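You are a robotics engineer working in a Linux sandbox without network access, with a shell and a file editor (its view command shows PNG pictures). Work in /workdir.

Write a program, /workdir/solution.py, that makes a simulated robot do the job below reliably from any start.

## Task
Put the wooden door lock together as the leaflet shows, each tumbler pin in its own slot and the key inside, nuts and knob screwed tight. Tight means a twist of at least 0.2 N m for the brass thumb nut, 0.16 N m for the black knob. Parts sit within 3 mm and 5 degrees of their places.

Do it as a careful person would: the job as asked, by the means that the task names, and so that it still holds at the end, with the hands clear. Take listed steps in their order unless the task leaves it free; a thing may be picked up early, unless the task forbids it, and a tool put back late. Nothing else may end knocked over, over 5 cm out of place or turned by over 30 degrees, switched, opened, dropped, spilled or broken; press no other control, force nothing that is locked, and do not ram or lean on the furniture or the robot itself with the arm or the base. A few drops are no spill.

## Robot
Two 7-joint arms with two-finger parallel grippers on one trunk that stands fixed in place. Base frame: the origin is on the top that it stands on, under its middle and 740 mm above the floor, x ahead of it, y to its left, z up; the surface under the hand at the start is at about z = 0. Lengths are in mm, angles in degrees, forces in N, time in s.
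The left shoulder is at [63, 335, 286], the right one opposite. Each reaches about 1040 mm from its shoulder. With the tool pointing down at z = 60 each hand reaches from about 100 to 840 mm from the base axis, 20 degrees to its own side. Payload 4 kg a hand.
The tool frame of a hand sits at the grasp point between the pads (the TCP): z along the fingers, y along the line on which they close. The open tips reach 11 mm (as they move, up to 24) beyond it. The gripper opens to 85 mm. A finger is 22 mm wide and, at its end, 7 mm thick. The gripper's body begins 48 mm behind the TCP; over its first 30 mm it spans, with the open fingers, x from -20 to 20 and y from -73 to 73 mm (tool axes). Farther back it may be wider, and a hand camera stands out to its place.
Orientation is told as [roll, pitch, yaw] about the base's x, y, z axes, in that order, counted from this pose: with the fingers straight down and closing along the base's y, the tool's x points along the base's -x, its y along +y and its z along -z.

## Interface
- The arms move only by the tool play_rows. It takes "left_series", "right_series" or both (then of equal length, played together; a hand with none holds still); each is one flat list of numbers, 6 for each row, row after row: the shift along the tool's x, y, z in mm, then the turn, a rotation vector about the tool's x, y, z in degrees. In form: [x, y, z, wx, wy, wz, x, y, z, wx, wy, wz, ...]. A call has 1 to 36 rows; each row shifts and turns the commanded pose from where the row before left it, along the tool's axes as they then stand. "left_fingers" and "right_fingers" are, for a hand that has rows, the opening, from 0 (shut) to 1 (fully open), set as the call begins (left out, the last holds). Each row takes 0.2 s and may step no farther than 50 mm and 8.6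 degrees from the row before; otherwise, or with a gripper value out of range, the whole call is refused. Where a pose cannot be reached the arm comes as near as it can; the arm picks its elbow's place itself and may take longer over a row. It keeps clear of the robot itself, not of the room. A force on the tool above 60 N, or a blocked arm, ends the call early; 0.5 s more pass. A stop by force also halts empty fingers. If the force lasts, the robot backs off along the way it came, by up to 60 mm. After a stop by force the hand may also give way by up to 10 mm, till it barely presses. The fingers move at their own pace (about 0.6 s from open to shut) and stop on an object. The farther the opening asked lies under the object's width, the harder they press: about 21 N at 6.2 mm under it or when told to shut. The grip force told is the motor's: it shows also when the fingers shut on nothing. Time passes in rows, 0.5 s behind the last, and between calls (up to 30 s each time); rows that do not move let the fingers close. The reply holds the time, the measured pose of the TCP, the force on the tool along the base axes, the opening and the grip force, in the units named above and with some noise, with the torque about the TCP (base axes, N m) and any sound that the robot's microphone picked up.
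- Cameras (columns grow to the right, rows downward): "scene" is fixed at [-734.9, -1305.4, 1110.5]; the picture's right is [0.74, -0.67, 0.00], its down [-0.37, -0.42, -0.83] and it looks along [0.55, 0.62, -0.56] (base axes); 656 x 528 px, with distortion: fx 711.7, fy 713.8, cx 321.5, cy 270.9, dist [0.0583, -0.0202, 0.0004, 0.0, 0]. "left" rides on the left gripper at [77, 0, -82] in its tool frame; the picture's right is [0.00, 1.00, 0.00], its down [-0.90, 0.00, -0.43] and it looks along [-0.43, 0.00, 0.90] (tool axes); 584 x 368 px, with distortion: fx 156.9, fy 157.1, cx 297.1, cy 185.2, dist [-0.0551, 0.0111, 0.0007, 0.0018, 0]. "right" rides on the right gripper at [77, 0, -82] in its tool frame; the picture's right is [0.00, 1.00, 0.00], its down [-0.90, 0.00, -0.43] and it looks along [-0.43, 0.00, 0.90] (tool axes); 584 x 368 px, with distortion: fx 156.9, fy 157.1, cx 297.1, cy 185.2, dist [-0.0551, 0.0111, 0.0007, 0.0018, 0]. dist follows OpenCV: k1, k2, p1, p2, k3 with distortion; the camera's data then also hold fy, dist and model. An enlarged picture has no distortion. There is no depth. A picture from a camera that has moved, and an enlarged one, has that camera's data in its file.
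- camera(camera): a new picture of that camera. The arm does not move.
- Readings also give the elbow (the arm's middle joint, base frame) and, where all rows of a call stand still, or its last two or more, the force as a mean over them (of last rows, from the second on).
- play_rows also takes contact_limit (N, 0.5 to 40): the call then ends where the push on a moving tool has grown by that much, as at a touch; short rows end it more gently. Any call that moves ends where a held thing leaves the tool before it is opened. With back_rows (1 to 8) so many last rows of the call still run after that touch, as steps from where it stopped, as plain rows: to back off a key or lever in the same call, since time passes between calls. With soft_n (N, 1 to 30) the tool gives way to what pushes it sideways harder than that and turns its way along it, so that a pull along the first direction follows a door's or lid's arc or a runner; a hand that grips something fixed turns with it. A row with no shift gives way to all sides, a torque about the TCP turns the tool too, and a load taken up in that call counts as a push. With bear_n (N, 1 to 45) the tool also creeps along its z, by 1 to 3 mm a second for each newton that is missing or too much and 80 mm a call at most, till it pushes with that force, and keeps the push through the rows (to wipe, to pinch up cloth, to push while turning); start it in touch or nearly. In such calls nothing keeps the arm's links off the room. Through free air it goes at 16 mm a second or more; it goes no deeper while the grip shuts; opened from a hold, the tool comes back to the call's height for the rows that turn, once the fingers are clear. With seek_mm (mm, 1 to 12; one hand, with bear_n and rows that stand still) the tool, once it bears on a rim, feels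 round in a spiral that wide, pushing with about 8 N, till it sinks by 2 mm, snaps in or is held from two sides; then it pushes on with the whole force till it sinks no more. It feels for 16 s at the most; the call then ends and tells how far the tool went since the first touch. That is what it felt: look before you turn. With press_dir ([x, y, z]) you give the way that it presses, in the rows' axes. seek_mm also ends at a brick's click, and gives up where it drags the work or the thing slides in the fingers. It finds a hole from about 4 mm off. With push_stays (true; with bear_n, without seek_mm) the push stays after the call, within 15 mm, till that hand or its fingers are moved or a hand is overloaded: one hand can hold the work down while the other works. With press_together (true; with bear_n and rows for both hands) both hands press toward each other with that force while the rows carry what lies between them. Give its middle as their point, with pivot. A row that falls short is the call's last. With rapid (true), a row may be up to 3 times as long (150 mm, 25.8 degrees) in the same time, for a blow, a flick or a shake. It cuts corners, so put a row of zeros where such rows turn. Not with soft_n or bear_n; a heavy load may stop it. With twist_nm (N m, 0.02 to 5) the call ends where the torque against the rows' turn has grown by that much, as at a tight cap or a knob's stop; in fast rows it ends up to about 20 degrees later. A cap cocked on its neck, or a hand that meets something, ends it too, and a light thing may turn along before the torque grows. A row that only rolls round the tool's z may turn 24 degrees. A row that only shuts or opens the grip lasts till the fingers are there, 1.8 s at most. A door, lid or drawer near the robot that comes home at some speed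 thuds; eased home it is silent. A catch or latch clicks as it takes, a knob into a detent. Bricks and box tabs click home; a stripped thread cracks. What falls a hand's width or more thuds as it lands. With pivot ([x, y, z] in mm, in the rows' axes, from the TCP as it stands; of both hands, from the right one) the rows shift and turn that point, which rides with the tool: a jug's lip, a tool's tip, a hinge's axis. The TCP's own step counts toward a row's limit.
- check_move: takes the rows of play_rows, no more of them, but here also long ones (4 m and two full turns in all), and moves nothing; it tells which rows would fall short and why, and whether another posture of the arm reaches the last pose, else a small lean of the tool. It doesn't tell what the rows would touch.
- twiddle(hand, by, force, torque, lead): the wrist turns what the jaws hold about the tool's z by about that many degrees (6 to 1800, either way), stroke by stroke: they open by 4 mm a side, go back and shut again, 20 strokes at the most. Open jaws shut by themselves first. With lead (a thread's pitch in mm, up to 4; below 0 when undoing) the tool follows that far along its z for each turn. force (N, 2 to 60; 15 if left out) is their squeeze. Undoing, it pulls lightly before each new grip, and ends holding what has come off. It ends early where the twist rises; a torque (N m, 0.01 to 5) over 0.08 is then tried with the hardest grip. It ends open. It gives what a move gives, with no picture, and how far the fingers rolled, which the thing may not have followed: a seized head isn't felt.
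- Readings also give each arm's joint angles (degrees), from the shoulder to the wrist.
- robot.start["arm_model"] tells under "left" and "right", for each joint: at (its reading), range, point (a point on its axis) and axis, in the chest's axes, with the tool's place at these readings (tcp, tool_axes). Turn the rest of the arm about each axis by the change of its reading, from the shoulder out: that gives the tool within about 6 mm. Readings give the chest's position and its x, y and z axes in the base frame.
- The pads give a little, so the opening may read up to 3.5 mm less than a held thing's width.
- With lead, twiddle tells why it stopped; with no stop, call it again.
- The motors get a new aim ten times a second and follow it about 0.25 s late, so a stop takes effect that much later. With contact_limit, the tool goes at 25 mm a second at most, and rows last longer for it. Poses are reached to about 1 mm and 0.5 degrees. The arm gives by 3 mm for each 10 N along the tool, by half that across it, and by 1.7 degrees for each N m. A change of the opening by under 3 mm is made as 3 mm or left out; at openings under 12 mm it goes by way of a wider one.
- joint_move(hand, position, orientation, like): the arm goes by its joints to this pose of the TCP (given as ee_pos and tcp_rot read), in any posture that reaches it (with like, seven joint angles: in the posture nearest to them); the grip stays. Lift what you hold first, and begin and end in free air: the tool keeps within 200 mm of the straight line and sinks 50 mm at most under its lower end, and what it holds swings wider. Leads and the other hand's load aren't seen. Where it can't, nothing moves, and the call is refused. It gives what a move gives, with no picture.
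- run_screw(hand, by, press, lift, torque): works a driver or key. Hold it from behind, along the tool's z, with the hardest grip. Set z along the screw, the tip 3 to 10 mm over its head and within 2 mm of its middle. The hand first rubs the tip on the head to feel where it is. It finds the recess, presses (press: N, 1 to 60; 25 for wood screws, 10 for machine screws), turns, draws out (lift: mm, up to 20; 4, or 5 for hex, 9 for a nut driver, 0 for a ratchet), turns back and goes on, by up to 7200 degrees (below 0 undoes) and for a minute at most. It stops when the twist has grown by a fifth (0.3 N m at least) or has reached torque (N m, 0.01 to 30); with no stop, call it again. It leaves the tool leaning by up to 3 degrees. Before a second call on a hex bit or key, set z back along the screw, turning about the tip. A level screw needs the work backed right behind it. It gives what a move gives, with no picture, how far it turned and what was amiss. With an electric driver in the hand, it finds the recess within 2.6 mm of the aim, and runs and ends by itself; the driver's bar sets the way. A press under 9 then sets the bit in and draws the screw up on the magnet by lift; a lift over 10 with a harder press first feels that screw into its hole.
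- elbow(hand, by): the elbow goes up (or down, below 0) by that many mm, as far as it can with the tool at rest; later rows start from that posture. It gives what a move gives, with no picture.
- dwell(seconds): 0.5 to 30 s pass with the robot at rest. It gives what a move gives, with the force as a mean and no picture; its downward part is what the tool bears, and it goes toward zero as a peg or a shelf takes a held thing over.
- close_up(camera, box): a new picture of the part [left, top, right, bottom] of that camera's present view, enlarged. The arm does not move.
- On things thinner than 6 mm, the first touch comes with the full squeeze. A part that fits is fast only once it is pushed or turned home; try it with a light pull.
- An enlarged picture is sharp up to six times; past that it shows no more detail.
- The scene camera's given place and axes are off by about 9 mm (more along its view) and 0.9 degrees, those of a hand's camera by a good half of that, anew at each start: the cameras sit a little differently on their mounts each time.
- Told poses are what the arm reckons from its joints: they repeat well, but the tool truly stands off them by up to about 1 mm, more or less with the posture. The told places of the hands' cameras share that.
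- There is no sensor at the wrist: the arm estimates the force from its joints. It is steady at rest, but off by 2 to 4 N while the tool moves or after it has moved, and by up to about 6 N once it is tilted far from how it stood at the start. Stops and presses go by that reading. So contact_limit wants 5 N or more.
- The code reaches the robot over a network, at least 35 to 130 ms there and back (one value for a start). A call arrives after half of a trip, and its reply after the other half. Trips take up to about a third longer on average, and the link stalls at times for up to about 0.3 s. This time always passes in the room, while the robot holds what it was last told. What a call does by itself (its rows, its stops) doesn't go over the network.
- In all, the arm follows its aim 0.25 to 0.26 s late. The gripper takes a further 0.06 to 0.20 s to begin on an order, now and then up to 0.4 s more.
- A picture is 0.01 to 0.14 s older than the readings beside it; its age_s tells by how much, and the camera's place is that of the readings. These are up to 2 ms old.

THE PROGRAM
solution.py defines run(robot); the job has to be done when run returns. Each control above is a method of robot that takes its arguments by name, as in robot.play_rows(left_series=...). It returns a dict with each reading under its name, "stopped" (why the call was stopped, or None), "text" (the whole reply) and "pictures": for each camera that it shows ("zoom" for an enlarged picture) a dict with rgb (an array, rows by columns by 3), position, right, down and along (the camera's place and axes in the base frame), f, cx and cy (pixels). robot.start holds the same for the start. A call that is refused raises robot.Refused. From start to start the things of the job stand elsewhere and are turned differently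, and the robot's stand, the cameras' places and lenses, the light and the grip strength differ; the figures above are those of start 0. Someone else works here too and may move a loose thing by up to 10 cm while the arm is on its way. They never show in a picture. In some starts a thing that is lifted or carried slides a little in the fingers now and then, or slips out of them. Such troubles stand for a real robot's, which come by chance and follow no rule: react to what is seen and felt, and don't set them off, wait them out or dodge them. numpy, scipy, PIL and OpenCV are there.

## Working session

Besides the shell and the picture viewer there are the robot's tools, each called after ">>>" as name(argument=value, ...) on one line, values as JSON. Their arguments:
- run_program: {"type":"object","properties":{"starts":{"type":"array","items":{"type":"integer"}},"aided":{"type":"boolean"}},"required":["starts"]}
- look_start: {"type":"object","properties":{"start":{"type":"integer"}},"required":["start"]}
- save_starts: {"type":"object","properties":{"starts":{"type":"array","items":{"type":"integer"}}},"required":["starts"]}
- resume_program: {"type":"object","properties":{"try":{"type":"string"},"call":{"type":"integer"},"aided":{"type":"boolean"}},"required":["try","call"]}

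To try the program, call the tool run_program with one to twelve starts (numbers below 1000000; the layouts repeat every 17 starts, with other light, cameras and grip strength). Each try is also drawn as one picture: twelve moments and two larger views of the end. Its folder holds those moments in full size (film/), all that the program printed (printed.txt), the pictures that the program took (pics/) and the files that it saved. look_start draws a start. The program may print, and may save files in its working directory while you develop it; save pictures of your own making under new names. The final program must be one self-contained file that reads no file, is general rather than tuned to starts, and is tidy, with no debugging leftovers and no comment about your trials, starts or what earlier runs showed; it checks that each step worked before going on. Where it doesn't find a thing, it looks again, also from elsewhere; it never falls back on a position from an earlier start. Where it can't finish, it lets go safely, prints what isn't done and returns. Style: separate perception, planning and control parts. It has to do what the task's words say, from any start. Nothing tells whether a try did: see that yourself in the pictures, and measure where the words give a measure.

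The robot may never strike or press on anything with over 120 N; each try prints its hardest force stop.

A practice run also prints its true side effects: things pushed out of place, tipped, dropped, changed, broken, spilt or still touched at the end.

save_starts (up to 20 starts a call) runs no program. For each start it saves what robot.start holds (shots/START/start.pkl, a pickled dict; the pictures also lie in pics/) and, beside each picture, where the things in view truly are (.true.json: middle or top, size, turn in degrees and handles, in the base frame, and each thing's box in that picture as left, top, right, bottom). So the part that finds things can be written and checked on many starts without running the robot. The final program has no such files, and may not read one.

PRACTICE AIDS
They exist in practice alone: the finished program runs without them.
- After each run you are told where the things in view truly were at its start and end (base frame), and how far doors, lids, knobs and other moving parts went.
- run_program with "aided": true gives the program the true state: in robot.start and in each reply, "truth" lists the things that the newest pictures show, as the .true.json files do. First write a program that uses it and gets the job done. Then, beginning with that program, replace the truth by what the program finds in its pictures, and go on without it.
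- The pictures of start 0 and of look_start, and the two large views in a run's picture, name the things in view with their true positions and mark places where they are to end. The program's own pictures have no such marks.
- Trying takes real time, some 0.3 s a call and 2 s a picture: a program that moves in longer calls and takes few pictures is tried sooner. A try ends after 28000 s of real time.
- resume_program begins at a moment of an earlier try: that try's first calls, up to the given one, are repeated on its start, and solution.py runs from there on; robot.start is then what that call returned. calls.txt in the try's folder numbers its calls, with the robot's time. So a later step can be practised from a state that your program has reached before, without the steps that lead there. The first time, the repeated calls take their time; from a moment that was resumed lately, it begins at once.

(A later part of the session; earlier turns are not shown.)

```bash
cd /workdir; cat src/c_planning.py
```

```text
# ======================================================================================
# Planning
# ======================================================================================

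TOOL_DOWN = spin(Y, 180)
CAMERA_PLACE = np.array([77.0, 0.0, -82.0])
SIGHT_LINE = np.array([-0.17, 0.0, 0.985])
TILTS = (0, 12, -12, 25, -25, 35, 45, 55, 63)
HOVER = 65.0
LAST_STRETCH = 36.0
CLEAR_OF_STUDS = 92.0
TALLEST_PART = 35.0
FAR_STRETCH = 685.0
TIP_OFFSETS = grid(np.arange(-14.0, 15, 2), [0], np.arange(-6.0, 15))

# A way for a hand to get at a part: the part's pose, the tool's pose on it, how far the fingers open,
# the height and posture from which the tool comes down, and how far it can turn the part to each side.
Access = namedtuple("Access", "cost pose hold opening rise posture sweep")
# A move of a part by one hand, to its seat or, if that is None, to another place on the bench.
# With no `put`, the part is only turned where it lies.
Transfer = namedtuple("Transfer", "cost side part width pick put seat")


@dataclass(eq=False)
class Grasp:
    """A hand, its tool's pose in a part's frame, and the part's width between the fingers."""
    side: str
    hold: np.ndarray
    width: float
    cost: float


class Kinematics:
    """One arm's joints: where they put the tool and the links, and which angles reach a pose."""

    UPPER_ARM, FOREARM, HAND = 420.8, 314.3, 309.5
    LIMITS = np.array([170, 122, 170, 143, 170, 113, 166])
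    LINK_RADIUS = 46.0

    def __init__(self, start, side):
        model, chest = start["arm_model"][side], shift(*start["chest position"])
        chest[:3, :3] = np.transpose(start["chest axes"])
        self.sign = 1 if side == "left" else -1
        self.rest = np.array(model["at"], float)
        self.pivots = carry(chest, model["point"])
        self.axes = np.array(model["axis"]) @ chest[:3, :3].T
        self.axes /= norm(self.axes, axis=1, keepdims=True)
        self.tool = chest @ shift(*model["tcp"])
        self.tool[:3, :3] = Rotation.from_matrix(chest[:3, :3] @ np.transpose(model["tool_axes"])).as_matrix()
        self.shoulder = carry(chest, (60.0, 330.0 * self.sign, 0.0))

    def chain(self, joints):
        """The tool's pose, and each joint's pivot and axis."""
        pose, pivots, axes = np.eye(4), [], []
        for pivot, axis, angle in zip(self.pivots, self.axes, joints - self.rest):
            pivots.append(carry(pose, pivot))
            axes.append(pose[:3, :3] @ axis)
            step = spin(axis, angle)
            step[:3, 3] = pivot - step[:3, :3] @ pivot
            pose = pose @ step
        return pose @ self.tool, np.array(pivots), np.array(axes)

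    def forward(self, joints):
        return self.chain(joints)[0]

    def body(self, joints):
        """Points along the middle of the arm from the shoulder on; the last three are in the hand."""
        tool, pivots, _ = self.chain(joints)
        knots = [self.shoulder, pivots[3], carry(tool, -self.HAND * Z), carry(tool, -175 * Z)]
        links = [np.linspace(a, b, n + 1)[1:] for a, b, n in zip(knots, knots[1:], (9, 7, 3))]
        return np.concatenate(links + [carry(tool, [(0, 0, -100), (70, 0, -120), (0, 0, -30)])])

    def follow(self, joints, tool):
        """The joints after the least change that brings the tool to a nearby pose."""
        for _ in range(2):
            now, pivots, axes = self.chain(joints)
            error = np.r_[place_of(tool) - place_of(now), to_twist(tool @ inv(now))[3:]]
            slopes = np.r_[np.radians(np.cross(axes, place_of(now) - pivots)).T, axes.T]
            joints = joints + slopes.T @ np.linalg.solve(slopes @ slopes.T + 1e-4 * np.eye(6), error)
        return joints

    def stretch(self, tool):
        return norm(carry(tool, -self.HAND * Z) - self.shoulder)

    def reaches(self, tool):
        return 258 < self.stretch(tool) < 724

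    def overreach(self, tool):
        """The level shift towards the shoulder that would ease a stretched arm."""
        way = (self.shoulder - carry(tool, -self.HAND * Z)) * (1, 1, 0)
        return way / norm(way) * max(0.0, self.stretch(tool) - FAR_STRETCH)

    def inverse(self, tool, swivel=0.0):
        """Joint angles with the elbow up, or swung aside by `swivel`. None if they are out of range."""
        if not self.reaches(tool):
            return None
        line, length = carry(tool, -self.HAND * Z) - self.shoulder, self.stretch(tool)
        way = line / length
        up = spin(way, swivel)[:3, :3] @ (Z - way * way[2]) / np.hypot(*way[:2])
        along = (self.UPPER_ARM ** 2 - self.FOREARM ** 2 + length ** 2) / (2 * length)
        elbow = along * way + np.sqrt(self.UPPER_ARM ** 2 - along ** 2) * up
        ahead = 1 if elbow[:2] @ line[:2] >= 0 else -1
        q1 = np.degrees(np.arctan2(ahead * elbow[1], ahead * elbow[0]))
        q2 = ahead * np.degrees(np.arccos(elbow[2] / self.UPPER_ARM))
        frame = (spin(Z, q1) @ spin(Y, q2))[:3, :3]
        forearm = frame.T @ (line - elbow) / self.FOREARM
        q3, q4 = np.degrees([np.arctan2(forearm[1], forearm[0]), np.arccos(forearm[2])])
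        wrist = (frame @ (spin(Z, q3) @ spin(Y, q4))[:3, :3]).T @ tool[:3, :3] * (-1, -1, 1)
        q5, q6, q7 = np.degrees([np.arctan2(wrist[1, 2], wrist[0, 2]), np.arccos(np.clip(wrist[2, 2], -1, 1)),
                                 np.arctan2(wrist[2, 1], -wrist[2, 0])])
        if abs(q5) > 120:
            q5, q6, q7 = wrap(q5 + 180), -q6, wrap(q7 + 180)
        joints = np.array([-self.sign * q1, q2, self.sign * q3, q4, self.sign * q5, q6, self.sign * q7])
        return joints if (np.abs(joints) < self.LIMITS).all() else None

    def raised(self, joints, height):
        """The arm tipped up at the shoulder, so that its wrist rises by about that much."""
        angle = min(np.degrees(height / self.stretch(self.forward(joints))), 45.0)
        return np.clip(joints + angle * np.array([0, -1, 0, 0, 0, 1, 0]), -self.LIMITS, self.LIMITS)


@functools.lru_cache(maxsize=None)
def hand_skin(opening):
    return np.r_[hand_shape(opening).skin, CAMERA_CASE.skin]


def clearance(points, obstacles, cap=40.0, floor=0.0):
    """The least distance from the points to the floor and the (shape, pose) obstacles, up to `cap`."""
    least = min(cap, points[:, 2].min() - floor)
    low, high = points.min(0) - cap, points.max(0) + cap
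    for shape, pose in obstacles:
        corners = carry(pose, shape.corners)
        if (corners.min(0) < high).all() and (corners.max(0) > low).all():
            local = carry(inv(pose), points)
            near = ((local > shape.low - max(least, 0)) & (local < shape.high + max(least, 0))).all(1)
            if near.any():
                least = min(least, shape.distance(local[near]).min())
    return least


def is_near(kind, pose, shape, at):
    """Whether a shape stands so close to a part that it may be in the fingers' way."""
    return clearance(carry(pose, kind.shape.skin), [(shape, at)], floor=-np.inf) < 40


class Room:
    """What an arm has to keep clear of: things that stand about, the trunk and the other arm.

    `misses` are the tool's poses for grips that went wrong; none is tried a third time."""

    def __init__(self, kinematics, things, other_arm, misses):
        self.kinematics, self.things, self.other_arm, self.misses = kinematics, things, other_arm, misses

    def hand_clearance(self, tool, opening, load=None, floor=0.0):
        """How free the hand is, and the points of its load, given in the tool's frame."""
        points = hand_skin(round(opening))
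        return clearance(carry(tool, points if load is None else np.r_[points, load]), self.things + TRUNK, floor=floor)

    def arm_clearance(self, joints):
        body, radius = self.kinematics.body(joints), self.kinematics.LINK_RADIUS
        apart = norm(body[:, None] - self.other_arm, axis=2).min() - 2 * radius - 50
        return min(apart, min(clearance(body[:-3], self.things, 90), clearance(body[4:-3], TRUNK, 90)) - radius)

    def gap_for_fingers(self, tool, opening, things):
        """Like hand_clearance, but for narrow places, where thin things count too."""
        hand, back = hand_shape(round(opening)), inv(tool)
        near = [carry(back @ pose, shape.skin) for shape, pose in things
                if shape.radius < 300 and shape.distance(carry(inv(pose), [place_of(tool)]))[0] < 110]
        gap = clearance(carry(tool, hand_skin(round(opening))), things + TRUNK, 12)
        return min([gap] + [hand.distance(points[norm(points, axis=1) < 120]).min(initial=gap) for points in near])

    def way_up(self, tool, rise, opening, load=None):
        """The pose to which the hand rises by up to so much. A stretched arm is drawn in as far as there is room."""
        def gaps(step):
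            return np.array([self.hand_clearance(shift(*k * step) @ tool, opening, load) for k in spaced(0, 1, 0.125)])

        while rise > 15 and clearance(carry(lifted(tool, rise), hand_skin(round(opening))), TRUNK) < 5:
            rise -= 5
        inward, needed = self.kinematics.overreach(lifted(tool, rise)), np.minimum(gaps(rise * Z), 12) - 0.3
        share = next(share for share in (1, 0.6, 0.3, 0) if (gaps(rise * Z + share * inward) > needed).all())
        return shift(*rise * Z + share * inward) @ tool

    def within_limits(self, joints, tool):
        return (self.kinematics.reaches(tool) and (np.abs(joints) < self.kinematics.LIMITS).all()
                and self.arm_clearance(joints) > 12)

    def access(self, kind, grasp, pose, rise, extras, turning=False):
        """How the hand comes down to hold a part at this pose, or None if it can't."""
        tool, hover = pose @ grasp.hold, above(pose @ grasp.hold, rise)
        posture = self.posture(hover) if self.kinematics.reaches(tool) else None
        if posture is None or sum(alike(tool, miss, 6, 8) for miss in self.misses) > 1:
            return None
        low = self.kinematics.follow(self.kinematics.follow(posture, lifted(tool, rise / 2)), tool)
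        if not self.within_limits(low, tool) or self.hand_clearance(hover, min(grasp.width + extras[0], 85)) < 8:
            return None
        things = self.things + [(kind.shape, pose)]
        for extra in extras:
            opening = min(grasp.width + extra, 85)
            gap = min(self.gap_for_fingers(above(tool, up), opening, things) for up in (0, 12, 30))
            if gap > min(1.9, extra / 2 - 0.4) and clearance(carry(tool, hand_skin(round(opening))), TRUNK[:1], 12) > 1.9:
                break
        else:
            return None
        stretch = self.kinematics.stretch(tool)
        cost = (extras[0] - extra) / 4 + max(0, stretch - FAR_STRETCH, 290 - stretch) / 8 + max(0, abs(low[6]) - 120) / 15
        sweep = None
        if turning:
            sweep = [self.sweep(low, tool, place_of(pose), opening, way) for way in (1, -1)]
            if min(sweep) < 24:
                return None
            cost += 4000 / sum(sweep)
        return Access(cost + grasp.cost, pose, grasp.hold, opening, rise, posture, sweep)

    def sweep(self, joints, tool, point, opening, way):
        """How far the tool can turn about the upright through a point, anticlockwise for way = 1."""
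        for angle in range(12, 121, 12):
            turned = about(point, way * angle) @ tool
            joints = self.kinematics.follow(joints, turned)
            if not self.within_limits(joints, turned) or self.hand_clearance(turned, opening) < 1.9:
                return angle - 12
        return angle

    def posture(self, tool):
        """Joint angles that put the tool there with the arm's links clear, or None."""
        if self.kinematics.reaches(tool):
            for swivel in (0, 12, -12, 25, -25, 40, -40):
                joints = self.kinematics.inverse(tool, swivel)
                if joints is not None and self.arm_clearance(joints) > 15:
                    return joints
        return None

    def parking(self, keep_from):
        """A high posture close to the shoulder, as far from the given points as the room allows."""
        def worth(joints):
            gap = norm(keep_from[:, :2] - self.kinematics.forward(joints)[:2, 3], axis=1).min()
            return min(self.arm_clearance(joints), 25) * 100 + min(gap, 320) - 0.3 * abs(joints[0])

        return max((np.array([-outward, -5, 0, 95, 0, 90, 0.0]) for outward in (-15, 0, 20, 40, 60, 80)), key=worth)

    def viewpoints(self, target, distance, joints_now, dislike, aside):
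        """Postures from which the camera has the target in clear view, as (cost, posture).

        `dislike` tells what a posture and the camera's place in it cost besides."""
        outward = np.cross(target - self.kinematics.shoulder, Z)
        found, patch = [], target + grid([-30, 0, 30], [-30, 0, 30], [10])
        for slant in (0, 20, -15, 35, 50):
            for yaw in range(0, 360, 30):
                tool = spin(outward / norm(outward), slant) @ spin(Z, yaw) @ TOOL_DOWN
                tool[:3, 3] = target - tool[:3, :3] @ (distance * SIGHT_LINE + CAMERA_PLACE + aside * Y)
                joints = self.posture(tool)
                if joints is not None and self.hand_clearance(tool, 85) > 30:
                    eye = carry(tool, CAMERA_PLACE)
                    hidden = np.any([shape.hides(carry(inv(pose), eye), carry(inv(pose), patch))
                                     for shape, pose in self.things + TRUNK if shape.radius > 200], 0).mean()
                    effort = abs(slant) / 4 + np.abs(joints - joints_now).max() / 20
                    found.append((effort + 30 * hidden + dislike(joints, eye), joints))
            if slant != 0 and any(cost < 12 for cost, _ in found):
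                break
        return found


class Router:
    """Finds ways between two postures that keep an arm, its hand and the hand's load clear of a room."""

    MARGIN = 15.0
    SCATTER = np.array([30, 25, 20, 25, 20, 25, 60])

    def __init__(self, room, start, goal, opening, load=None):
        self.room, self.start, self.goal, self.opening, self.load = room, start, goal, opening, load
        self.ends = [(end, min(self.gap(end), self.MARGIN) - 1) for end in (start, goal)]

    def gap(self, joints):
        tool = self.room.kinematics.forward(joints)
        return min(self.room.arm_clearance(joints), self.room.hand_clearance(tool, self.opening, self.load, TALLEST_PART))

    def is_clear(self, joints):
        """Near an end of the way that is in a narrow place, less than the usual margin will do."""
        narrow = min(gap + 0.25 * np.abs(joints - end).max() for end, gap in self.ends)
        return self.gap(joints) > min(self.MARGIN, narrow)

    def advance(self, a, b):
        """The farthest posture to which the arm gets on the straight way from a to b."""
        path = np.linspace(a, b, int(np.abs((b - a) * (1, 1, 1, 1, 0.6, 0.6, 0.3)).max() / 2) + 2)[1:]
        return [a, *itertools.takewhile(self.is_clear, path)][-1]

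    def joins(self, a, b):
        return self.is_clear((a + b) / 2) and np.allclose(self.advance(a, b), b)

    def ways(self):
        """Lists of postures that lead to the goal: plain ways first, then searched ones."""
        lift, start, goal = self.room.kinematics.raised, self.start, self.goal
        plain = [[goal]] + [[lift((start + goal) / 2, height), goal] for height in (50, 110)]
        for height in (60, 130, 220):
            up, down = lift(start, height), lift(goal, height)
            plain += [[up, goal], [down, goal], [up, down, goal]]
        plain = (way for way in plain if all(map(self.joins, [start] + way, way)))
        searched = (self.shortened(way)[1:] for _ in range(4) if (way := self.search()))
        for way in itertools.chain(plain, searched):
            yield [stop for a, b in zip([start] + way, way) for stop in self.divided(a, b)]

    def divided(self, a, b):
        """The stops from a to b, such that the tool neither strays nor sinks too far for one move by the joints."""
        places = np.array([place_of(self.room.kinematics.forward(joints)) for joints in np.linspace(a, b, 9)])
        chord = np.linspace(places[0], places[-1], 9)
        if norm(places - chord, axis=1).max() < 150 and places[:, 2].min() > chord[:, 2].min() - 35:
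            return [b]
        return self.divided(a, (a + b) / 2) + self.divided((a + b) / 2, b)

    def search(self):
        """Grow a tree of clear ways from each end till the two meet. None if they don't."""
        def grow(tree, target):
            branch = min(tree, key=lambda branch: norm((branch[-1] - target) / self.SCATTER))
            reached = self.advance(branch[-1], target)
            if reached is not branch[-1]:
                tree.append(branch + [reached])
                return tree[-1]
            return None

        trees, limits = ([[self.start]], [[self.goal]]), self.room.kinematics.LIMITS - 2
        for turn in range(300):
            mine, other = trees[turn % 2], trees[1 - turn % 2]
            near = mine[RANDOM.integers(len(mine))][-1]
            target = near + RANDOM.normal(size=7) * self.SCATTER * RANDOM.uniform(0.1, 1)
            branch = grow(mine, np.clip(target, -limits, limits))
            meeting = branch and grow(other, branch[-1])
            if meeting and np.allclose(meeting[-1], branch[-1]):
                return (branch + meeting[-2::-1])[::1 - 2 * (turn % 2)]
        return None

    def shortened(self, way):
        """The way without the postures that can be skipped."""
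        if len(way) < 3:
            return way
        onward = next((i for i in range(len(way) - 1, 1, -1) if self.joins(way[0], way[i])), 1)
        return way[:1] + self.shortened(way[onward:])


def about(point, angle):
    """A turn about the upright through a point."""
    return shift(*point) @ spin(Z, angle) @ shift(*-np.asarray(point))


def above(tool, height):
    """An open hand's pose on its way to or from a hold. The last stretch runs along the faces that it takes."""
    way, near = Z - tool[2, 1] * tool[:3, 1], min(height, LAST_STRETCH)
    return shift(*near * way / norm(way) + (height - near) * Z) @ tool


def hold_pose(grip, yaw, tilt):
    """The tool's pose in a part's frame, leaning about the closing line with the camera's side up."""
    tip = finger_reach(grip.width)
    pads = spin(Z, yaw) @ TOOL_DOWN @ spin(Y, tilt) @ shift(0, 0, 5 - tip)
    return shift(grip.x, grip.y, grip.floor - carry(pads, [(11, 0, tip), (-11, 0, tip)])[:, 2].min()) @ pads


def rolling_holds(kind, pose, landing, things):
    """Ways to pinch a part as it lies among the things and to set it down as in `landing`.

    Each is (cost, the tool's pose in the part's frame, the width, how far the part falls when let go)."""
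    things = [(shape, inv(at) @ pose) for shape, at in things if is_near(kind, pose, shape, at)]
    ups, holds = np.array([pose[2, :3], landing[2, :3]]), []
    for (axis, width, face), sign, angle in itertools.product(kind.pinches, (1, -1), range(0, 360, 10)):
        ahead = carry(spin(axis, angle), np.roll(axis, 1))
        tips = shift(*face.mean(0))
        tips[:3, :3] = np.c_[np.cross(sign * axis, ahead), sign * axis, ahead]
        slants = np.degrees(np.arccos(np.clip(-ups @ ahead, -1, 1)))
        if slants[0] > 66 or slants[1] > 92:
            continue
        seen = carry(inv(tips), face) - TIP_OFFSETS[:, None]
        covered = ((np.abs(seen[..., 0]) < 10) & (seen[..., 2] < -1)).mean(1)
        narrow, wide = (hand_skin(round(min(width + extra, 85))) - finger_reach(width) * Z for extra in (4, 10))
        hand, fingers = np.r_[narrow, wide], narrow[narrow[:, 2] > -20]
        lowest = [(carry(at @ tips, TIP_OFFSETS) + (carry(at @ tips, hand) - place_of(at @ tips)).min(0))[:, 2] for at in (pose, landing)]
        fall = np.maximum(2.3 - lowest[1], 0)
        costs = 20 * (1 - covered) + 2 * fall + norm(TIP_OFFSETS - 4 * Z, axis=1) / 20
        fitting = np.flatnonzero((lowest[0] > 2.3) & (covered > 0.14) & (fall < 7))
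        for shape, back in things:
            points = carry(back @ tips, (TIP_OFFSETS[fitting, None] + fingers).reshape(-1, 3))
            fitting = fitting[(shape.distance(points).reshape(-1, len(fingers)) > 1.8).all(1)]
        if len(fitting):
            best = fitting[costs[fitting].argmin()]
            hold = tips @ shift(*TIP_OFFSETS[best]) @ shift(0, 0, -finger_reach(width))
            lever = norm(face.mean(0) - kind.shape.middle)
            holds.append((costs[best] + slants.max() / 8 + lever / 15, hold, width, fall[best]))
    return holds


class Planner:
    """Chooses the hand and the grasp that bring a part to its seat, or first to a better place.

    `places` gives the poses on the bench at which the part could be set down in one of its landings."""

    OPEN_TO_TAKE, OPEN_TO_LEAVE = (20, 14, 9, 6, 4), (10, 6, 4)

    def __init__(self, rooms, joints, part, seat, lock, places):
        self.rooms, self.joints, self.part, self.kind, self.seat = rooms, joints, part, part.kind, seat
        self.goal = lock @ seat.pose
        self.places = functools.cache(lambda index: places(part, self.kind.landings[index]))
        self.grasps = [Grasp(side, hold_pose(grip, yaw, tilt), grip.width, abs(tilt) / 8)
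                       for tilt in TILTS for side in rooms for grip in self.kind.grips for yaw in grip.yaws]
        self.taking, self.seating = functools.cache(self.taking), functools.cache(self.seating)

    def best_access(self, grasp, pose, rise, extras, turning=False):
        """The best way for a grasp, among the turns that leave the part looking the same."""
        room, turned = self.rooms[grasp.side], []
        for turn in self.kind.turns if lean(pose) < 25 else (0,):
            joints = room.kinematics.inverse(pose @ spin(Z, turn) @ grasp.hold)
            if joints is not None:
                turned.append((abs(joints[6]) / 60, turn))
        options, out_of_sight = [], carry(inv(grasp.hold), self.kind.shape.middle)[0] < -20
        for effort, turn in sorted(turned):
            access = room.access(self.kind, grasp, pose @ spin(Z, turn), rise, extras, turning)
            if access:
                options.append(access._replace(cost=access.cost + effort + 2 * out_of_sight))
                if len(options) == (2 if turning else 4):
                    break
        return cheapest(options)

    def taking(self, grasp):
        upright = self.part.pose[2, 2] > 0.8
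        return self.best_access(grasp, self.part.pose, self.rise(), self.OPEN_TO_TAKE) if upright else None

    def seating(self, grasp):
        rise = CLEAR_OF_STUDS - self.goal[2, 3]
        return self.best_access(grasp, self.goal, rise, self.OPEN_TO_LEAVE, self.seat.thread is not None)

    def rise(self):
        """How far the part is lifted to come free."""
        bottom = carry(self.part.pose, self.kind.shape.skin)[:, 2].min()
        return HOVER if bottom < 5 else max(40.0, CLEAR_OF_STUDS - bottom)

    def transfer(self, grasp, pick, put, seat=None, onward=0.0):
        travel = np.abs(self.joints[grasp.side] - pick.posture).max() + np.abs(pick.posture - put.posture).max()
        return Transfer(pick.cost + put.cost + travel / 60 + onward, grasp.side, self.part, grasp.width, pick, put, seat)

    def direct(self):
        """The best transfer straight to the seat, or None."""
        options = []
        for grasp in self.grasps:
            if all(2 * grasp.cost < option.cost for option in options) and self.taking(grasp) and self.seating(grasp):
                options.append(self.transfer(grasp, self.taking(grasp), self.seating(grasp), self.seat))
        return cheapest(options)

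    def resumed(self):
        """The best way to get at a part that is on its thread already, or None."""
        x, y, height = np.maximum(place_of(self.part.pose) - place_of(self.goal), (-np.inf, -np.inf, 0))
        for grasp in filter(self.seating, self.grasps):
            put = self.seating(grasp)
            pick = put._replace(pose=shift(x, y, height) @ put.pose, rise=put.rise - height)
            return self.transfer(grasp, pick, put, self.seat)
        return None

    def relay(self):
        """The best transfer to a place on the bench from which the seat is in reach, or None."""
        firsts = sorted(filter(self.taking, self.grasps), key=lambda grasp: self.taking(grasp).cost)[:6]
        lasts = sorted(filter(self.seating, [grasp for grasp in self.grasps if grasp.cost < 4]),
                       key=lambda grasp: self.seating(grasp).cost)[:3]
        options = []
        for last, first in itertools.product(lasts, firsts):
            for place in self.places(0):
                put = self.best_access(first, place, HOVER, self.OPEN_TO_LEAVE[:1])
                onward = put and self.best_access(last, place, HOVER, self.OPEN_TO_TAKE[:1])
                if onward:
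                    options.append(self.transfer(first, self.taking(first), put, None, onward.cost + self.seating(last).cost))
                    if len(options) == 4:
                        break
            if options:
                break
        return cheapest(options)

    def skewed(self):
        """A transfer whose fingers come at an angle to the part and turn it into line as they shut."""
        upright = on_bench(self.kind, self.part.pose) and self.part.pose[2, 2] > 0.8
        for skew, grasp in itertools.product((12, -12, 24, -24, 36, -36) if upright else (), self.grasps):
            centre = carry(self.part.pose @ grasp.hold, finger_reach(grasp.width) * Z)
            half, whole = (about(centre, share * skew) @ self.part.pose for share in (0.5, 1))
            swept = np.concatenate([carry(pose, self.kind.shape.skin) for pose in (half, whole)]) + 5 * Z
            pick = self.best_access(grasp, whole, HOVER, (85 - grasp.width,))
            if pick and self.seating(grasp) and clearance(swept, self.rooms[grasp.side].things) > 3:
                return Transfer(pick.cost, grasp.side, self.part, grasp.width, pick, None, None)
        return None

    def righting(self):
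        """A transfer that sets the part down on the bench, upright or else so that it can be rolled on from there."""
        def leads_on(put):
            return any(any(self.rolling(fallen(self.kind, put.pose), HOVER, better)) for better in self.kind.landings[:index])

        for index, landing in enumerate(self.kind.landings):
            picks = itertools.islice(self.rolling(self.part.pose, self.rise(), landing), 8)
            for grasp, pick, fall in sorted(picks, key=lambda option: option[1].cost):
                puts = (self.best_access(grasp, lifted(place, fall), HOVER, self.OPEN_TO_LEAVE[:1]) for place in self.places(index))
                puts = sorted(itertools.islice(filter(None, puts), 8), key=lambda put: put.cost)
                if puts:
                    return self.transfer(grasp, pick, next(filter(leads_on, puts), puts[0]))
        return None

    def rolling(self, pose, rise, landing):
        """The grasps that take the part at a pose and suit a landing, each with its access and the part's fall."""
        things = next(iter(self.rooms.values())).things
        turns = range(0, 180, 30) if self.kind.turns == ROUND and lean(pose) < 25 else (0,)
        holds = {option[1].round(1).tobytes(): option for turn in turns
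                 for option in rolling_holds(self.kind, pose @ spin(Z, turn), landing, things)}
        for (cost, hold, width, fall), side in itertools.product(sorted(holds.values(), key=lambda option: option[0]), self.rooms):
            grasp = Grasp(side, hold, width, cost)
            if pick := self.best_access(grasp, pose, rise, self.OPEN_TO_TAKE):
                yield grasp, pick, fall


def cheapest(options):
    return min(filter(None, options), key=lambda option: option.cost, default=None)
```

```bash
cd /workdir; cat src/d_control.py; sed -n 1,300p src/e_job.py
```

```text
# ======================================================================================
# Control
# ======================================================================================

class Setback(Exception):
    """A step went wrong in a way that another try may mend."""


def pose_from_reading(position, angles):
    pose = shift(*position)
    pose[:3, :3] = Rotation.from_euler("xyz", angles, degrees=True).as_matrix() @ TOOL_DOWN[:3, :3]
    return pose


class Link:
    """The robot's controls, with its newest readings."""

    def __init__(self, robot):
        self.robot, self.readings = robot, dict(robot.start)

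    def call(self, control, **arguments):
        reply = getattr(self.robot, control)(**arguments)
        self.readings.update(reply)
        heard(control, reply)  #DBG
        return reply


class Arm:
    """Moves one arm and its fingers, and takes its pictures.

    Rows count from the pose last commanded, which `aim` keeps; `tool` is the measured pose."""

    def __init__(self, link, side):
        self.link, self.side = link, side
        self.kinematics = Kinematics(link.readings, side)
        self.camera = Camera(link.robot.start["pictures"][side], self.tool)
        self.aim = self.tool

    def reading(self, name):
        return self.link.readings[f"{self.side}_{name}"]

    @property
    def tool(self):
        return pose_from_reading(self.reading("ee_pos"), self.reading("tcp_rot"))

    @property
    def joints(self):
        return np.array(self.reading("joint angles"), float)

    @property
    def opening(self):
        return float(np.clip(self.reading("grip_width"), 0, 85))

    def picture(self, points=None):
        """The full view, or a close-up of the points."""
        if points is None:
            data = self.link.call("camera", camera=self.side)["pictures"][self.side]
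        else:
            box = self.camera.box_around(self.tool, points)
            data = self.link.call("close_up", camera=self.side, box=box)["pictures"]["zoom"]
        return Picture(data, self.camera, place_of(self.tool), self.opening)

    def swing_to(self, joints, tool=None):
        """Go by the joints to a posture. Tells whether the robot took the order."""
        tool = self.kinematics.forward(joints) if tool is None else tool
        angles = Rotation.from_matrix((tool @ TOOL_DOWN)[:3, :3]).as_euler("xyz", degrees=True)
        try:
            reply = self.link.call("joint_move", hand=self.side, position=place_of(tool).tolist(),
                                   orientation=angles.tolist(), like=joints.tolist())
        except self.link.robot.Refused:
            note("  REFUSED", self.joints, joints, sys.exc_info()[1])  #DBG
            return False
        self.aim = self.tool if reply["stopped"] else tool
        if reply["stopped"]:
            raise Setback(f"the {self.side} arm was stopped: {reply['stopped']}")
        return True

    def play(self, poses, opening=None, **limits):
        """Pass through the poses, a row for each. Gives the reason of a stop, or None."""
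        if opening is not None:
            limits[f"{self.side}_fingers"] = float(np.clip(opening / 85, 0, 1))
        for first in range(0, len(poses), 36):
            chunk = [self.aim] + poses[first:first + 36]
            rows = [to_twist(inv(a) @ b) for a, b in zip(chunk, chunk[1:])]
            reply = self.link.call("play_rows", **{f"{self.side}_series": np.round(rows, 4).ravel().tolist()}, **limits)
            self.aim = chunk[-1]
            if reply["stopped"] or limits.get("twist_nm"): note("  play", self.side, reply["stopped"], self.reading("wrist_force"), self.reading("ft_torque"), self.opening)  #DBG
            if reply["stopped"]:
                self.aim = self.tool
                if "on the row's line" in reply["stopped"]:
                    line = np.concatenate([between(a, b, 0.1, 0.1) for a, b in zip(chunk, chunk[1:])])
                    self.aim = line[norm(line[:, :3, 3] - place_of(self.tool), axis=1).argmin()]
                return reply["stopped"]
        return None

    def move(self, target, step=40.0):
        """Go straight to a pose through free air, and settle there. An arm stretched far is given time."""
        for _ in range(4):
            stopped = self.play(between(self.aim, target, step) + [target])
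            if not stopped:
                return
            if "blocked" not in stopped or self.kinematics.stretch(self.tool) < FAR_STRETCH:
                break
        raise Setback(f"the {self.side} arm was stopped: {stopped}")

    def home_in(self, target):
        """Like move, but by the readings, should the commanded pose have been lost track of."""
        self.move(target)
        if norm(place_of(self.tool) - place_of(target)) > 1.3:
            note("  home_in", show(inv(target) @ self.tool))  #DBG
            self.aim = self.tool
            self.move(target)

    def feel(self, target, step=5.0, force=6.0):
        """Go slowly towards a pose. Tells whether something was in the way."""
        stopped = self.play(between(self.aim, target, step) + [target], contact_limit=force)
        if stopped and "left the tool" in stopped:
            raise Setback(f"the {self.side} hand has lost what it held")
        return bool(stopped)

    def seek(self, width=3.0, force=8.0):
        """Bear down on a rim and feel round till what is held sinks in."""
        reply = self.link.call("play_rows", **{f"{self.side}_series": [0.0] * 12}, bear_n=force, seek_mm=width,
                               press_dir=(-self.aim[2, :3]).tolist())
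        note("  seek", reply["stopped"], show(shift(*place_of(self.tool) - place_of(self.aim))), self.reading("wrist_force"), [l for l in reply["text"].split("\n") if ":" not in l[:22] or "seek" in l][:3])  #DBG
        self.aim = self.tool

    def set_fingers(self, opening):
        self.play([self.aim], opening)

    def open_wide(self):
        if self.opening < 80:
            self.set_fingers(85)

    def holds(self, width):
        return -5.0 < self.opening - width < 2.0

    def turn(self, point, angle, sink=0.0, **limits):
        """Turn clockwise about the upright through a point, sinking meanwhile.

        Gives how far the tool turned, and the reason of a stop or None."""
        start = self.aim
        if lean(start) < 0.05 and norm(place_of(start)[:2] - point[:2]) < 0.05:
            shares = spaced(0, 1, 23.9 / abs(angle))[1:]
            stopped = self.play([start @ shift(0, 0, sink * k) @ spin(Z, angle * k) for k in shares], **limits)
        else:
            shares = spaced(0, 1, 8.5 / abs(angle))[1:]
            stopped = self.play([lifted(about(point, -angle * k) @ start, -sink * k) for k in shares], **limits)
        return angle / 2 + wrap(heading(start @ inv(self.tool)) - angle / 2), stopped


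def between(start, end, step, turn=8.0):
    """Poses along the straight way from start, which is left out, to end."""
    twist = to_twist(inv(start) @ end)
    count = int(max(1, np.ceil(norm(twist[:3]) / step), np.ceil(norm(twist[3:]) / turn)))
    return [start @ from_twist(twist * (i + 1) / count) for i in range(count)]


# ======================================================================================
# The job
# ======================================================================================

class Workshop:
    """What is known of the bench, and how the arms get about in it."""

    def __init__(self, robot):
        self.link = Link(robot)
        _LINK[:] = [self.link]  #DBG
        self.arms = {side: Arm(self.link, side) for side in ("left", "right")}
        self.parts = [Part(seat.kind) for kind in KINDS.values() for seat in SEATS if seat.kind is kind]
        self.lock = self.leaflet = None
        self.parks, self.bench, self.misses = {}, [], []

    def other(self, arm):
        return next(other for other in self.arms.values() if other is not arm)

    def bodies(self, but=None):
        """The lock and the parts whose places are known."""
        parts = [(part.kind.shape, part.pose) for part in self.parts if part.pose is not None and part is not but]
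        return [(LOCK, self.lock)] + parts

    def fixtures(self):
        """The leaflet and the wall behind it."""
        if self.leaflet is None:
            return []
        wall = carry(inv(self.lock), place_of(self.leaflet))[1] + LEAFLET_DEPTH
        return [(LEAFLET, self.leaflet), (Shape(boxes=[(-3e3, 3e3, wall, 3e3, 0, 3e3)]), self.lock)]

    def covers(self, but=None):
        """All that may hide something from a camera."""
        return self.bodies(but) + self.fixtures() + TRUNK

    def room(self, arm, but=None, parked=True):
        """An arm's room, with the other arm parked, or else as it stands."""
        other = self.other(arm)
        body = other.kinematics.body(self.parks[other] if parked else other.joints)
        return Room(arm.kinematics, self.bodies(but) + self.fixtures(), body, self.misses)

    def loose(self):
        """The parts that aren't in yet and whose places are known."""
        return [part for part in self.parts if part.pose is not None and not part.seat]

    def neighbours(self, part):
        """The loose parts that lie close to one."""
        return [other for other in self.loose() if other is not part and is_near(part.kind, part.pose, other.kind.shape, other.pose)]

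    def is_threaded(self, kind, pose):
        return any(on_stud(seat, pose, self.lock) for seat in SEATS if seat.kind is kind)

    def in_the_way(self, seat):
        """The parts to be taken off before a seat is filled, the topmost first: strays, and those of later steps."""
        parts = [part for part in self.loose() if not on_bench(part.kind, part.pose) and not self.is_threaded(part.kind, part.pose)]
        parts += [part for part in self.parts if part.seat and part.seat.step > seat.step]
        return sorted(parts, key=lambda part: (STEPS[part.kind.name], carry(part.pose, part.kind.shape.middle)[2]))[::-1]

    def note_place(self, part, pose):
        part.pose = shift(*place_of(pose)) if self.is_threaded(part.kind, pose) else settled(part.kind, pose)
        if on_bench(part.kind, part.pose):
            self.bench.append(carry(part.pose, part.kind.shape.corners)[:, :2])

    def put_in(self, part, seat):
        part.pose, part.seat = self.lock @ seat.pose, seat

    def free_places(self, part, landing):
        """Poses on bare bench where a part could be set down as in `landing`: roomy ones near the lock first.

        The bench is known to reach to all that stands on it, and to be bare as far as the kit lies."""
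        feet = [arm.kinematics.shoulder for arm in self.arms.values()] + list(carry(self.lock, LOCK.corners))
        feet += [] if self.leaflet is None else list(carry(self.leaflet, [(-210, 0, 0), (210, 0, 0)]))
        bench, things, places = Delaunay(np.concatenate(self.bench + [np.array(feet)[:, :2]])), self.covers(part), []
        spots = carry(self.lock, sorted(grid(np.arange(-560, 421 - part.kind.shape.radius, 35), np.arange(-250, 271, 35), [0]), key=norm))
        yaws = [0] if part.kind.turns == ROUND and lean(landing) < 25 else range(0, 360, 45)
        for spot, yaw in itertools.product(spots[bench.find_simplex(spots[:, :2]) >= 0], yaws):
            pose = shift(*spot) @ spin(Z, heading(self.lock) + yaw) @ landing
            points = carry(pose, part.kind.shape.skin)
            if (bench.find_simplex(points[:, :2]) >= 0).all() and (gap := clearance(points, things, 70, -np.inf)) >= 20:
                places.append((gap // 35, pose))
        return [pose for _, pose in sorted(places, key=lambda place: -place[0])]

    def travel(self, arm, joints, tool=None, load=None):
        """Take the arm to a posture along a clear way. `tool` is the exact pose to end in."""
        if tool is not None:
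            joints = arm.kinematics.follow(joints, tool)
        for _ in range(3):
            for way in Router(self.room(arm, parked=False), arm.joints, joints, arm.opening, load).ways():
                stops = [(stop, None) for stop in way[:-1]] + [(way[-1], tool)]
                if len(way) > 2: note("  way", len(way))  #DBG
                reached = len(list(itertools.takewhile(lambda stop: arm.swing_to(*stop), stops)))
                if reached == len(stops):
                    return
                if reached:
                    break
        raise Setback(f"the {arm.side} arm finds no clear way")

    def is_parked(self, arm):
        return np.abs(arm.joints - self.parks[arm])[:6].max() < 8

    def park(self, arm):
        if not self.is_parked(arm):
            self.travel(arm, np.r_[self.parks[arm][:6], np.clip(arm.joints[6], -100, 100)])

    def send(self, arm, joints, tool=None):
        """Get the other arm out of the way, and this one to a posture."""
        self.park(self.other(arm))
        self.travel(arm, joints, tool)


class Scout:
    """Takes the cameras about to find the lock and its parts."""

    SURVEYS = ((0, 0, 0), (-110, -70, 0), (110, 70, 0))

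    def __init__(self, shop):
        self.shop, self.arm = shop, None

    def get_bearings(self):
        """Find the lock and the leaflet roughly, and choose where each arm is out of the way."""
        shop = self.shop
        for _ in range(4):
            pictures = [arm.picture() for arm in shop.arms.values()]
            rough = [find_lock([picture]) for picture in pictures]
            seen = best_of(find_lock([arm.picture(surroundings(LOCK, seen.pose, 40))])
                           for arm, seen in zip(shop.arms.values(), rough) if seen.support)
            note("lock", seen.support and show(seen.pose), seen.support)  #DBG
            if seen.support > LIKELY:
                shop.lock = levelled(seen.pose)
                shop.leaflet = find_leaflet(pictures, shop.lock)
            if shop.leaflet is not None:
                break
            for arm in shop.arms.values():
                arm.move(lifted(arm.aim @ spin(Z, -np.sign(arm.joints[6] * arm.kinematics.sign) * 60), 25))
        if shop.lock is None:
            raise Setback("the lock's base is nowhere to be seen")
        for arm in shop.arms.values():
            shop.parks[arm] = shop.room(arm, parked=False).parking(carry(shop.lock, LOCK.corners))

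    def calibrate(self, arm):
        """Measure where the camera sits on the hand, by looking at the lock from several sides."""
        shop, views = self.shop, []
        wrists = np.sign(arm.joints[6]) * np.array([135, 45, -45, -135, -90, 0, 90])
        for wrist, (distance, aside) in zip(wrists, itertools.cycle(((290, 90), (240, -90), (290, -90), (240, 90)))):
            self.take_stand(carry(shop.lock, LOCK.middle), distance, [arm], lambda joints, _: abs(joints[6] - wrist) / 3, aside)
            picture = arm.picture(surroundings(LOCK, shop.lock))
            seen = find_lock([picture])
            seen = fit(LOCK, seen.pose, [picture], UNBOUND) if seen.support else seen
            note("view", seen.support)  #DBG
            if seen.support > SURE:
                views.append((picture, seen.pose))
            if len(views) == 4:
                break
        if len(views) < 2:
            raise Setback(f"the {arm.side} camera can't make out the lock")
        arm.camera.mount, shop.lock = solve_mount(arm.camera, views)
        note("MOUNT", show(inv(arm.camera.told_mount) @ arm.camera.mount), show(shop.lock))  #DBG

    def stands(self, target, distance, arms, dislike=lambda joints, eye: 0.0, aside=0.0):
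        """Where a camera sees the target from, as (cost, arm, posture)."""
        return [(cost + 6 * self.shop.is_parked(arm), arm, joints) for arm in arms
                for cost, joints in self.shop.room(arm).viewpoints(target, distance, arm.joints, dislike, aside)]

    def take_stand(self, target, distance, arms=None, *wishes):
        """Bring a camera to where it sees the target. Its arm is then the scout's arm."""
        options = self.stands(target, distance, arms or self.shop.arms.values(), *wishes)
        if not options:
            raise Setback("no camera gets a view of the place")
        _, self.arm, joints = min(options, key=lambda option: option[0])
        self.shop.send(self.arm, joints)
        self.arm.open_wide()

    def look_over(self, spots, half, distance):
        """Close-ups of squares of the bench around the spots."""
        pictures, spots, arms = [], list(spots), self.shop.arms.values()
        square = grid([-half, 0, half], [-half, 0, half], [0]) @ self.shop.lock[:3, :3].T
        while options := [(*option, i) for i, spot in enumerate(spots) for option in self.stands(spot, distance, arms)]:
            _, arm, joints, i = min(options, key=lambda option: option[0])
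            self.shop.send(arm, joints)
            arm.open_wide()
            view = View(arm.camera, arm.tool, arm.opening)
            seen = [k for k, spot in enumerate(spots) if k == i or (
                norm(spot[:2] - view.eye[:2, 3]) < 0.75 * distance and view.shows(spot + 0.9 * square).all())]
            pictures += [arm.picture(spots[k] + square) for k in seen]
            spots = [spot for k, spot in enumerate(spots) if k not in seen]
        return pictures

    def survey(self, offset=SURVEYS[0], first=False):
        """Look over the whole bench for the parts whose places aren't known. At first they are all upright."""
        shop = self.shop
        pictures = self.look_over(carry(shop.lock, grid([-560, -280, 0, 290], [-110, 180], [0]) + offset), 175, 400)
        if first and shop.leaflet is not None:
            shop.leaflet = sight_leaflet(shop.leaflet, pictures)
        plan = PlanView(pictures, shop.lock, (-720, -300), (470, 400), 2.0, shop.covers())
        keep("stock", pictures, lock=shop.lock, leaflet=shop.leaflet, low=(-720, -300), high=(470, 400))  #DBG
        for part in shop.parts if first else ():
            seen = best_of(find_parts(part.kind, plan, shop.bodies(), [UPRIGHT], 10))
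            note("stock", part.kind.name, seen.support and show(seen.pose), seen.support)  #DBG
            if seen.support > SURE:
                shop.note_place(part, seen.pose)
        for part in [part for part in shop.parts if part.pose is None]:
            leads = find_parts(part.kind, plan, shop.bodies(), part.kind.rests[:1 if first else None], 20)
            for lead in distinct(leads, 60, 180)[:4]:
                if part.pose is None:
                    self.hunt(part, place_of(lead.pose), reach=70, distance=220, views=1)

    def scan(self, arm, part, place, reach):
        """A plan of close-ups that would show a part within reach of a place, from where the arm stands."""
        radius, centre = part.kind.shape.radius, shift(*place[:2])
        half, view = reach + radius, View(arm.camera, arm.tool, arm.opening)
        count = int(np.ceil(half / max(110, 2 * radius)))
        steps = (2 * np.arange(count) + 1 - count) * half / count
        tile = grid([-1, 0, 1], [-1, 0, 1], [0, 0.3]) * (half / count + 10)
        tiles = [carry(centre, tile + offset) for offset in grid(steps, steps, [0])]
        pictures = [arm.picture(tile[view.shows(tile)]) for tile in tiles if view.shows(tile).sum() > 5]
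        keep("wide", pictures, kind=part.kind.name, place=place, reach=reach, others=[(s.boxes, s.drums, p) for s, p in self.shop.covers(part)])  #DBG
        return PlanView(pictures, centre, (-half, -half), (half, half), 1.5 if radius < 30 else 2.0, self.shop.covers(part))

    def search_bench(self, arm, part, plan):
        """The best sighting of a part on the bench in a plan, borne out by a close-up."""
        kind, sightings = part.kind, []
        for lead in distinct(find_parts(kind, plan, self.shop.bodies(part), kind.rests, 4), 5, 25)[:4]:
            picture = arm.picture(surroundings(kind.shape, lead.pose, 20))
            seen = sight_loose(kind, lead.pose, picture, plan.covers)
            sightings.append(Sighting(seen.pose, seen.support * tint_match(kind, seen.pose, picture, bench_colour([plan]))))
            note("lead", kind.name, show(lead.pose), lead.support, "->", show(seen.pose), seen.support, sightings[-1].support)  #DBG
            keep("lead", [picture], kind=kind.name, guess=lead.pose, pose=seen.pose)  #DBG
            if sightings[-1].support > CLEAR:
                break
        return best_of(sightings)

    def search_heights(self, part, plans, place, reach):
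        """The best sighting of a part that lies on other things, in the plans from several stands and a close-up."""
        kind, covers, stands, sightings = part.kind, plans[0].covers, [plan.pictures for plan in plans], []
        for lead in distinct(find_anyhow(kind, stands, place, reach + kind.shape.radius, covers), 5, 25)[:3]:
            picture = self.arm.picture(surroundings(kind.shape, lead.pose, 15))
            seen = sight_jointly(kind, lead.pose, [picture, *itertools.chain(*stands[:-1])], covers)
            match = tint_match(kind, seen.pose, picture, bench_colour(plans))
            sightings.append(Sighting(seen.pose, seen.support * (0.7 + 0.3 * match)))
            note("perch", kind.name, show(lead.pose), lead.support, "->", show(seen.pose), seen.support, match)  #DBG
            keep("perch", [picture], kind=kind.name, guess=lead.pose, pose=seen.pose)  #DBG
            if sightings[-1].support > BEYOND_DOUBT:
                break
        return best_of(sightings)

    def search_round(self, part, hint, place, reach, distance, views):
        """The best sighting of a part at a hinted pose or around a place, from one side after another."""
        def nearness(_, eye):
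            return sum(max(0.0, 110 - norm((eye - place_of(plan.pictures[0].eye))[:2])) / 3 for plan in plans)

        plans, best = [], Sighting(None, 0.0)
        for _ in range(views):
            with contextlib.suppress(Setback):
                self.take_stand(place * (1, 1, 0), distance, None, nearness)
                if hint is not None and (best := best_of([best, self.glance(self.arm, part, hint)])).support > CLEAR:
                    return best
                plan = self.scan(self.arm, part, place, reach)
                if plan.bench:
                    plans.append(plan)
                    best = best_of([best, self.search_bench(self.arm, part, plan)])
            if best.support > CLEAR:
                return best
        return best_of([best, self.search_heights(part, plans, place, reach)]) if len(plans) > 1 else best

    def hunt(self, part, place, reach=170, distance=280, views=3):
        """Look for a part around a place, and once more where that leaves a doubt."""
        hint, part.pose = part.pose, None
        seen = self.search_round(part, hint, place, reach, distance, views)
        if FAINT < seen.support < (SURE + CLEAR) / 2 and views > 1:
            place = carry(seen.pose, part.kind.shape.middle)
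            seen = best_of([seen, self.search_round(part, None, place, 50, distance - 40, views)])
        note("HUNT", part.kind.name, seen.support and show(seen.pose @ shift(*part.kind.shape.middle)), seen.support, true_of(part.kind, place if seen.pose is None else place_of(seen.pose)))  #DBG
        if seen.support > (LIKELY if seen.support and on_bench(part.kind, seen.pose) else SURE):
            self.shop.note_place(part, seen.pose)

    def recover(self, part, place):
        """Look for a part that has got away near a place, and at the loose ones that it may have pushed."""
        part.lost_at = place
        self.hunt(part, place)
        for other in self.shop.neighbours(part) if part.pose is not None else ():
            with contextlib.suppress(Setback):
                self.check_resting(self.arm, other)

    def find(self, seat):
        """The parts that could go in a seat and whose places are known, after as many looks as that takes."""
        def known():
            return [part for part in self.shop.loose() if part.kind is seat.kind]

        part = next(part for part in self.shop.parts if part.kind is seat.kind and not part.seat)
        for offset, place in zip(self.SURVEYS, (place_of(self.shop.lock), part.lost_at, None)):
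            if not known():
                self.survey(offset)
            if not known() and place is not None:
                self.hunt(part, place, reach=220, distance=330)
        if not known():
            raise Setback(f"the {seat.kind.name} is nowhere to be seen")
        return known()

    def glance(self, arm, part, pose):
```

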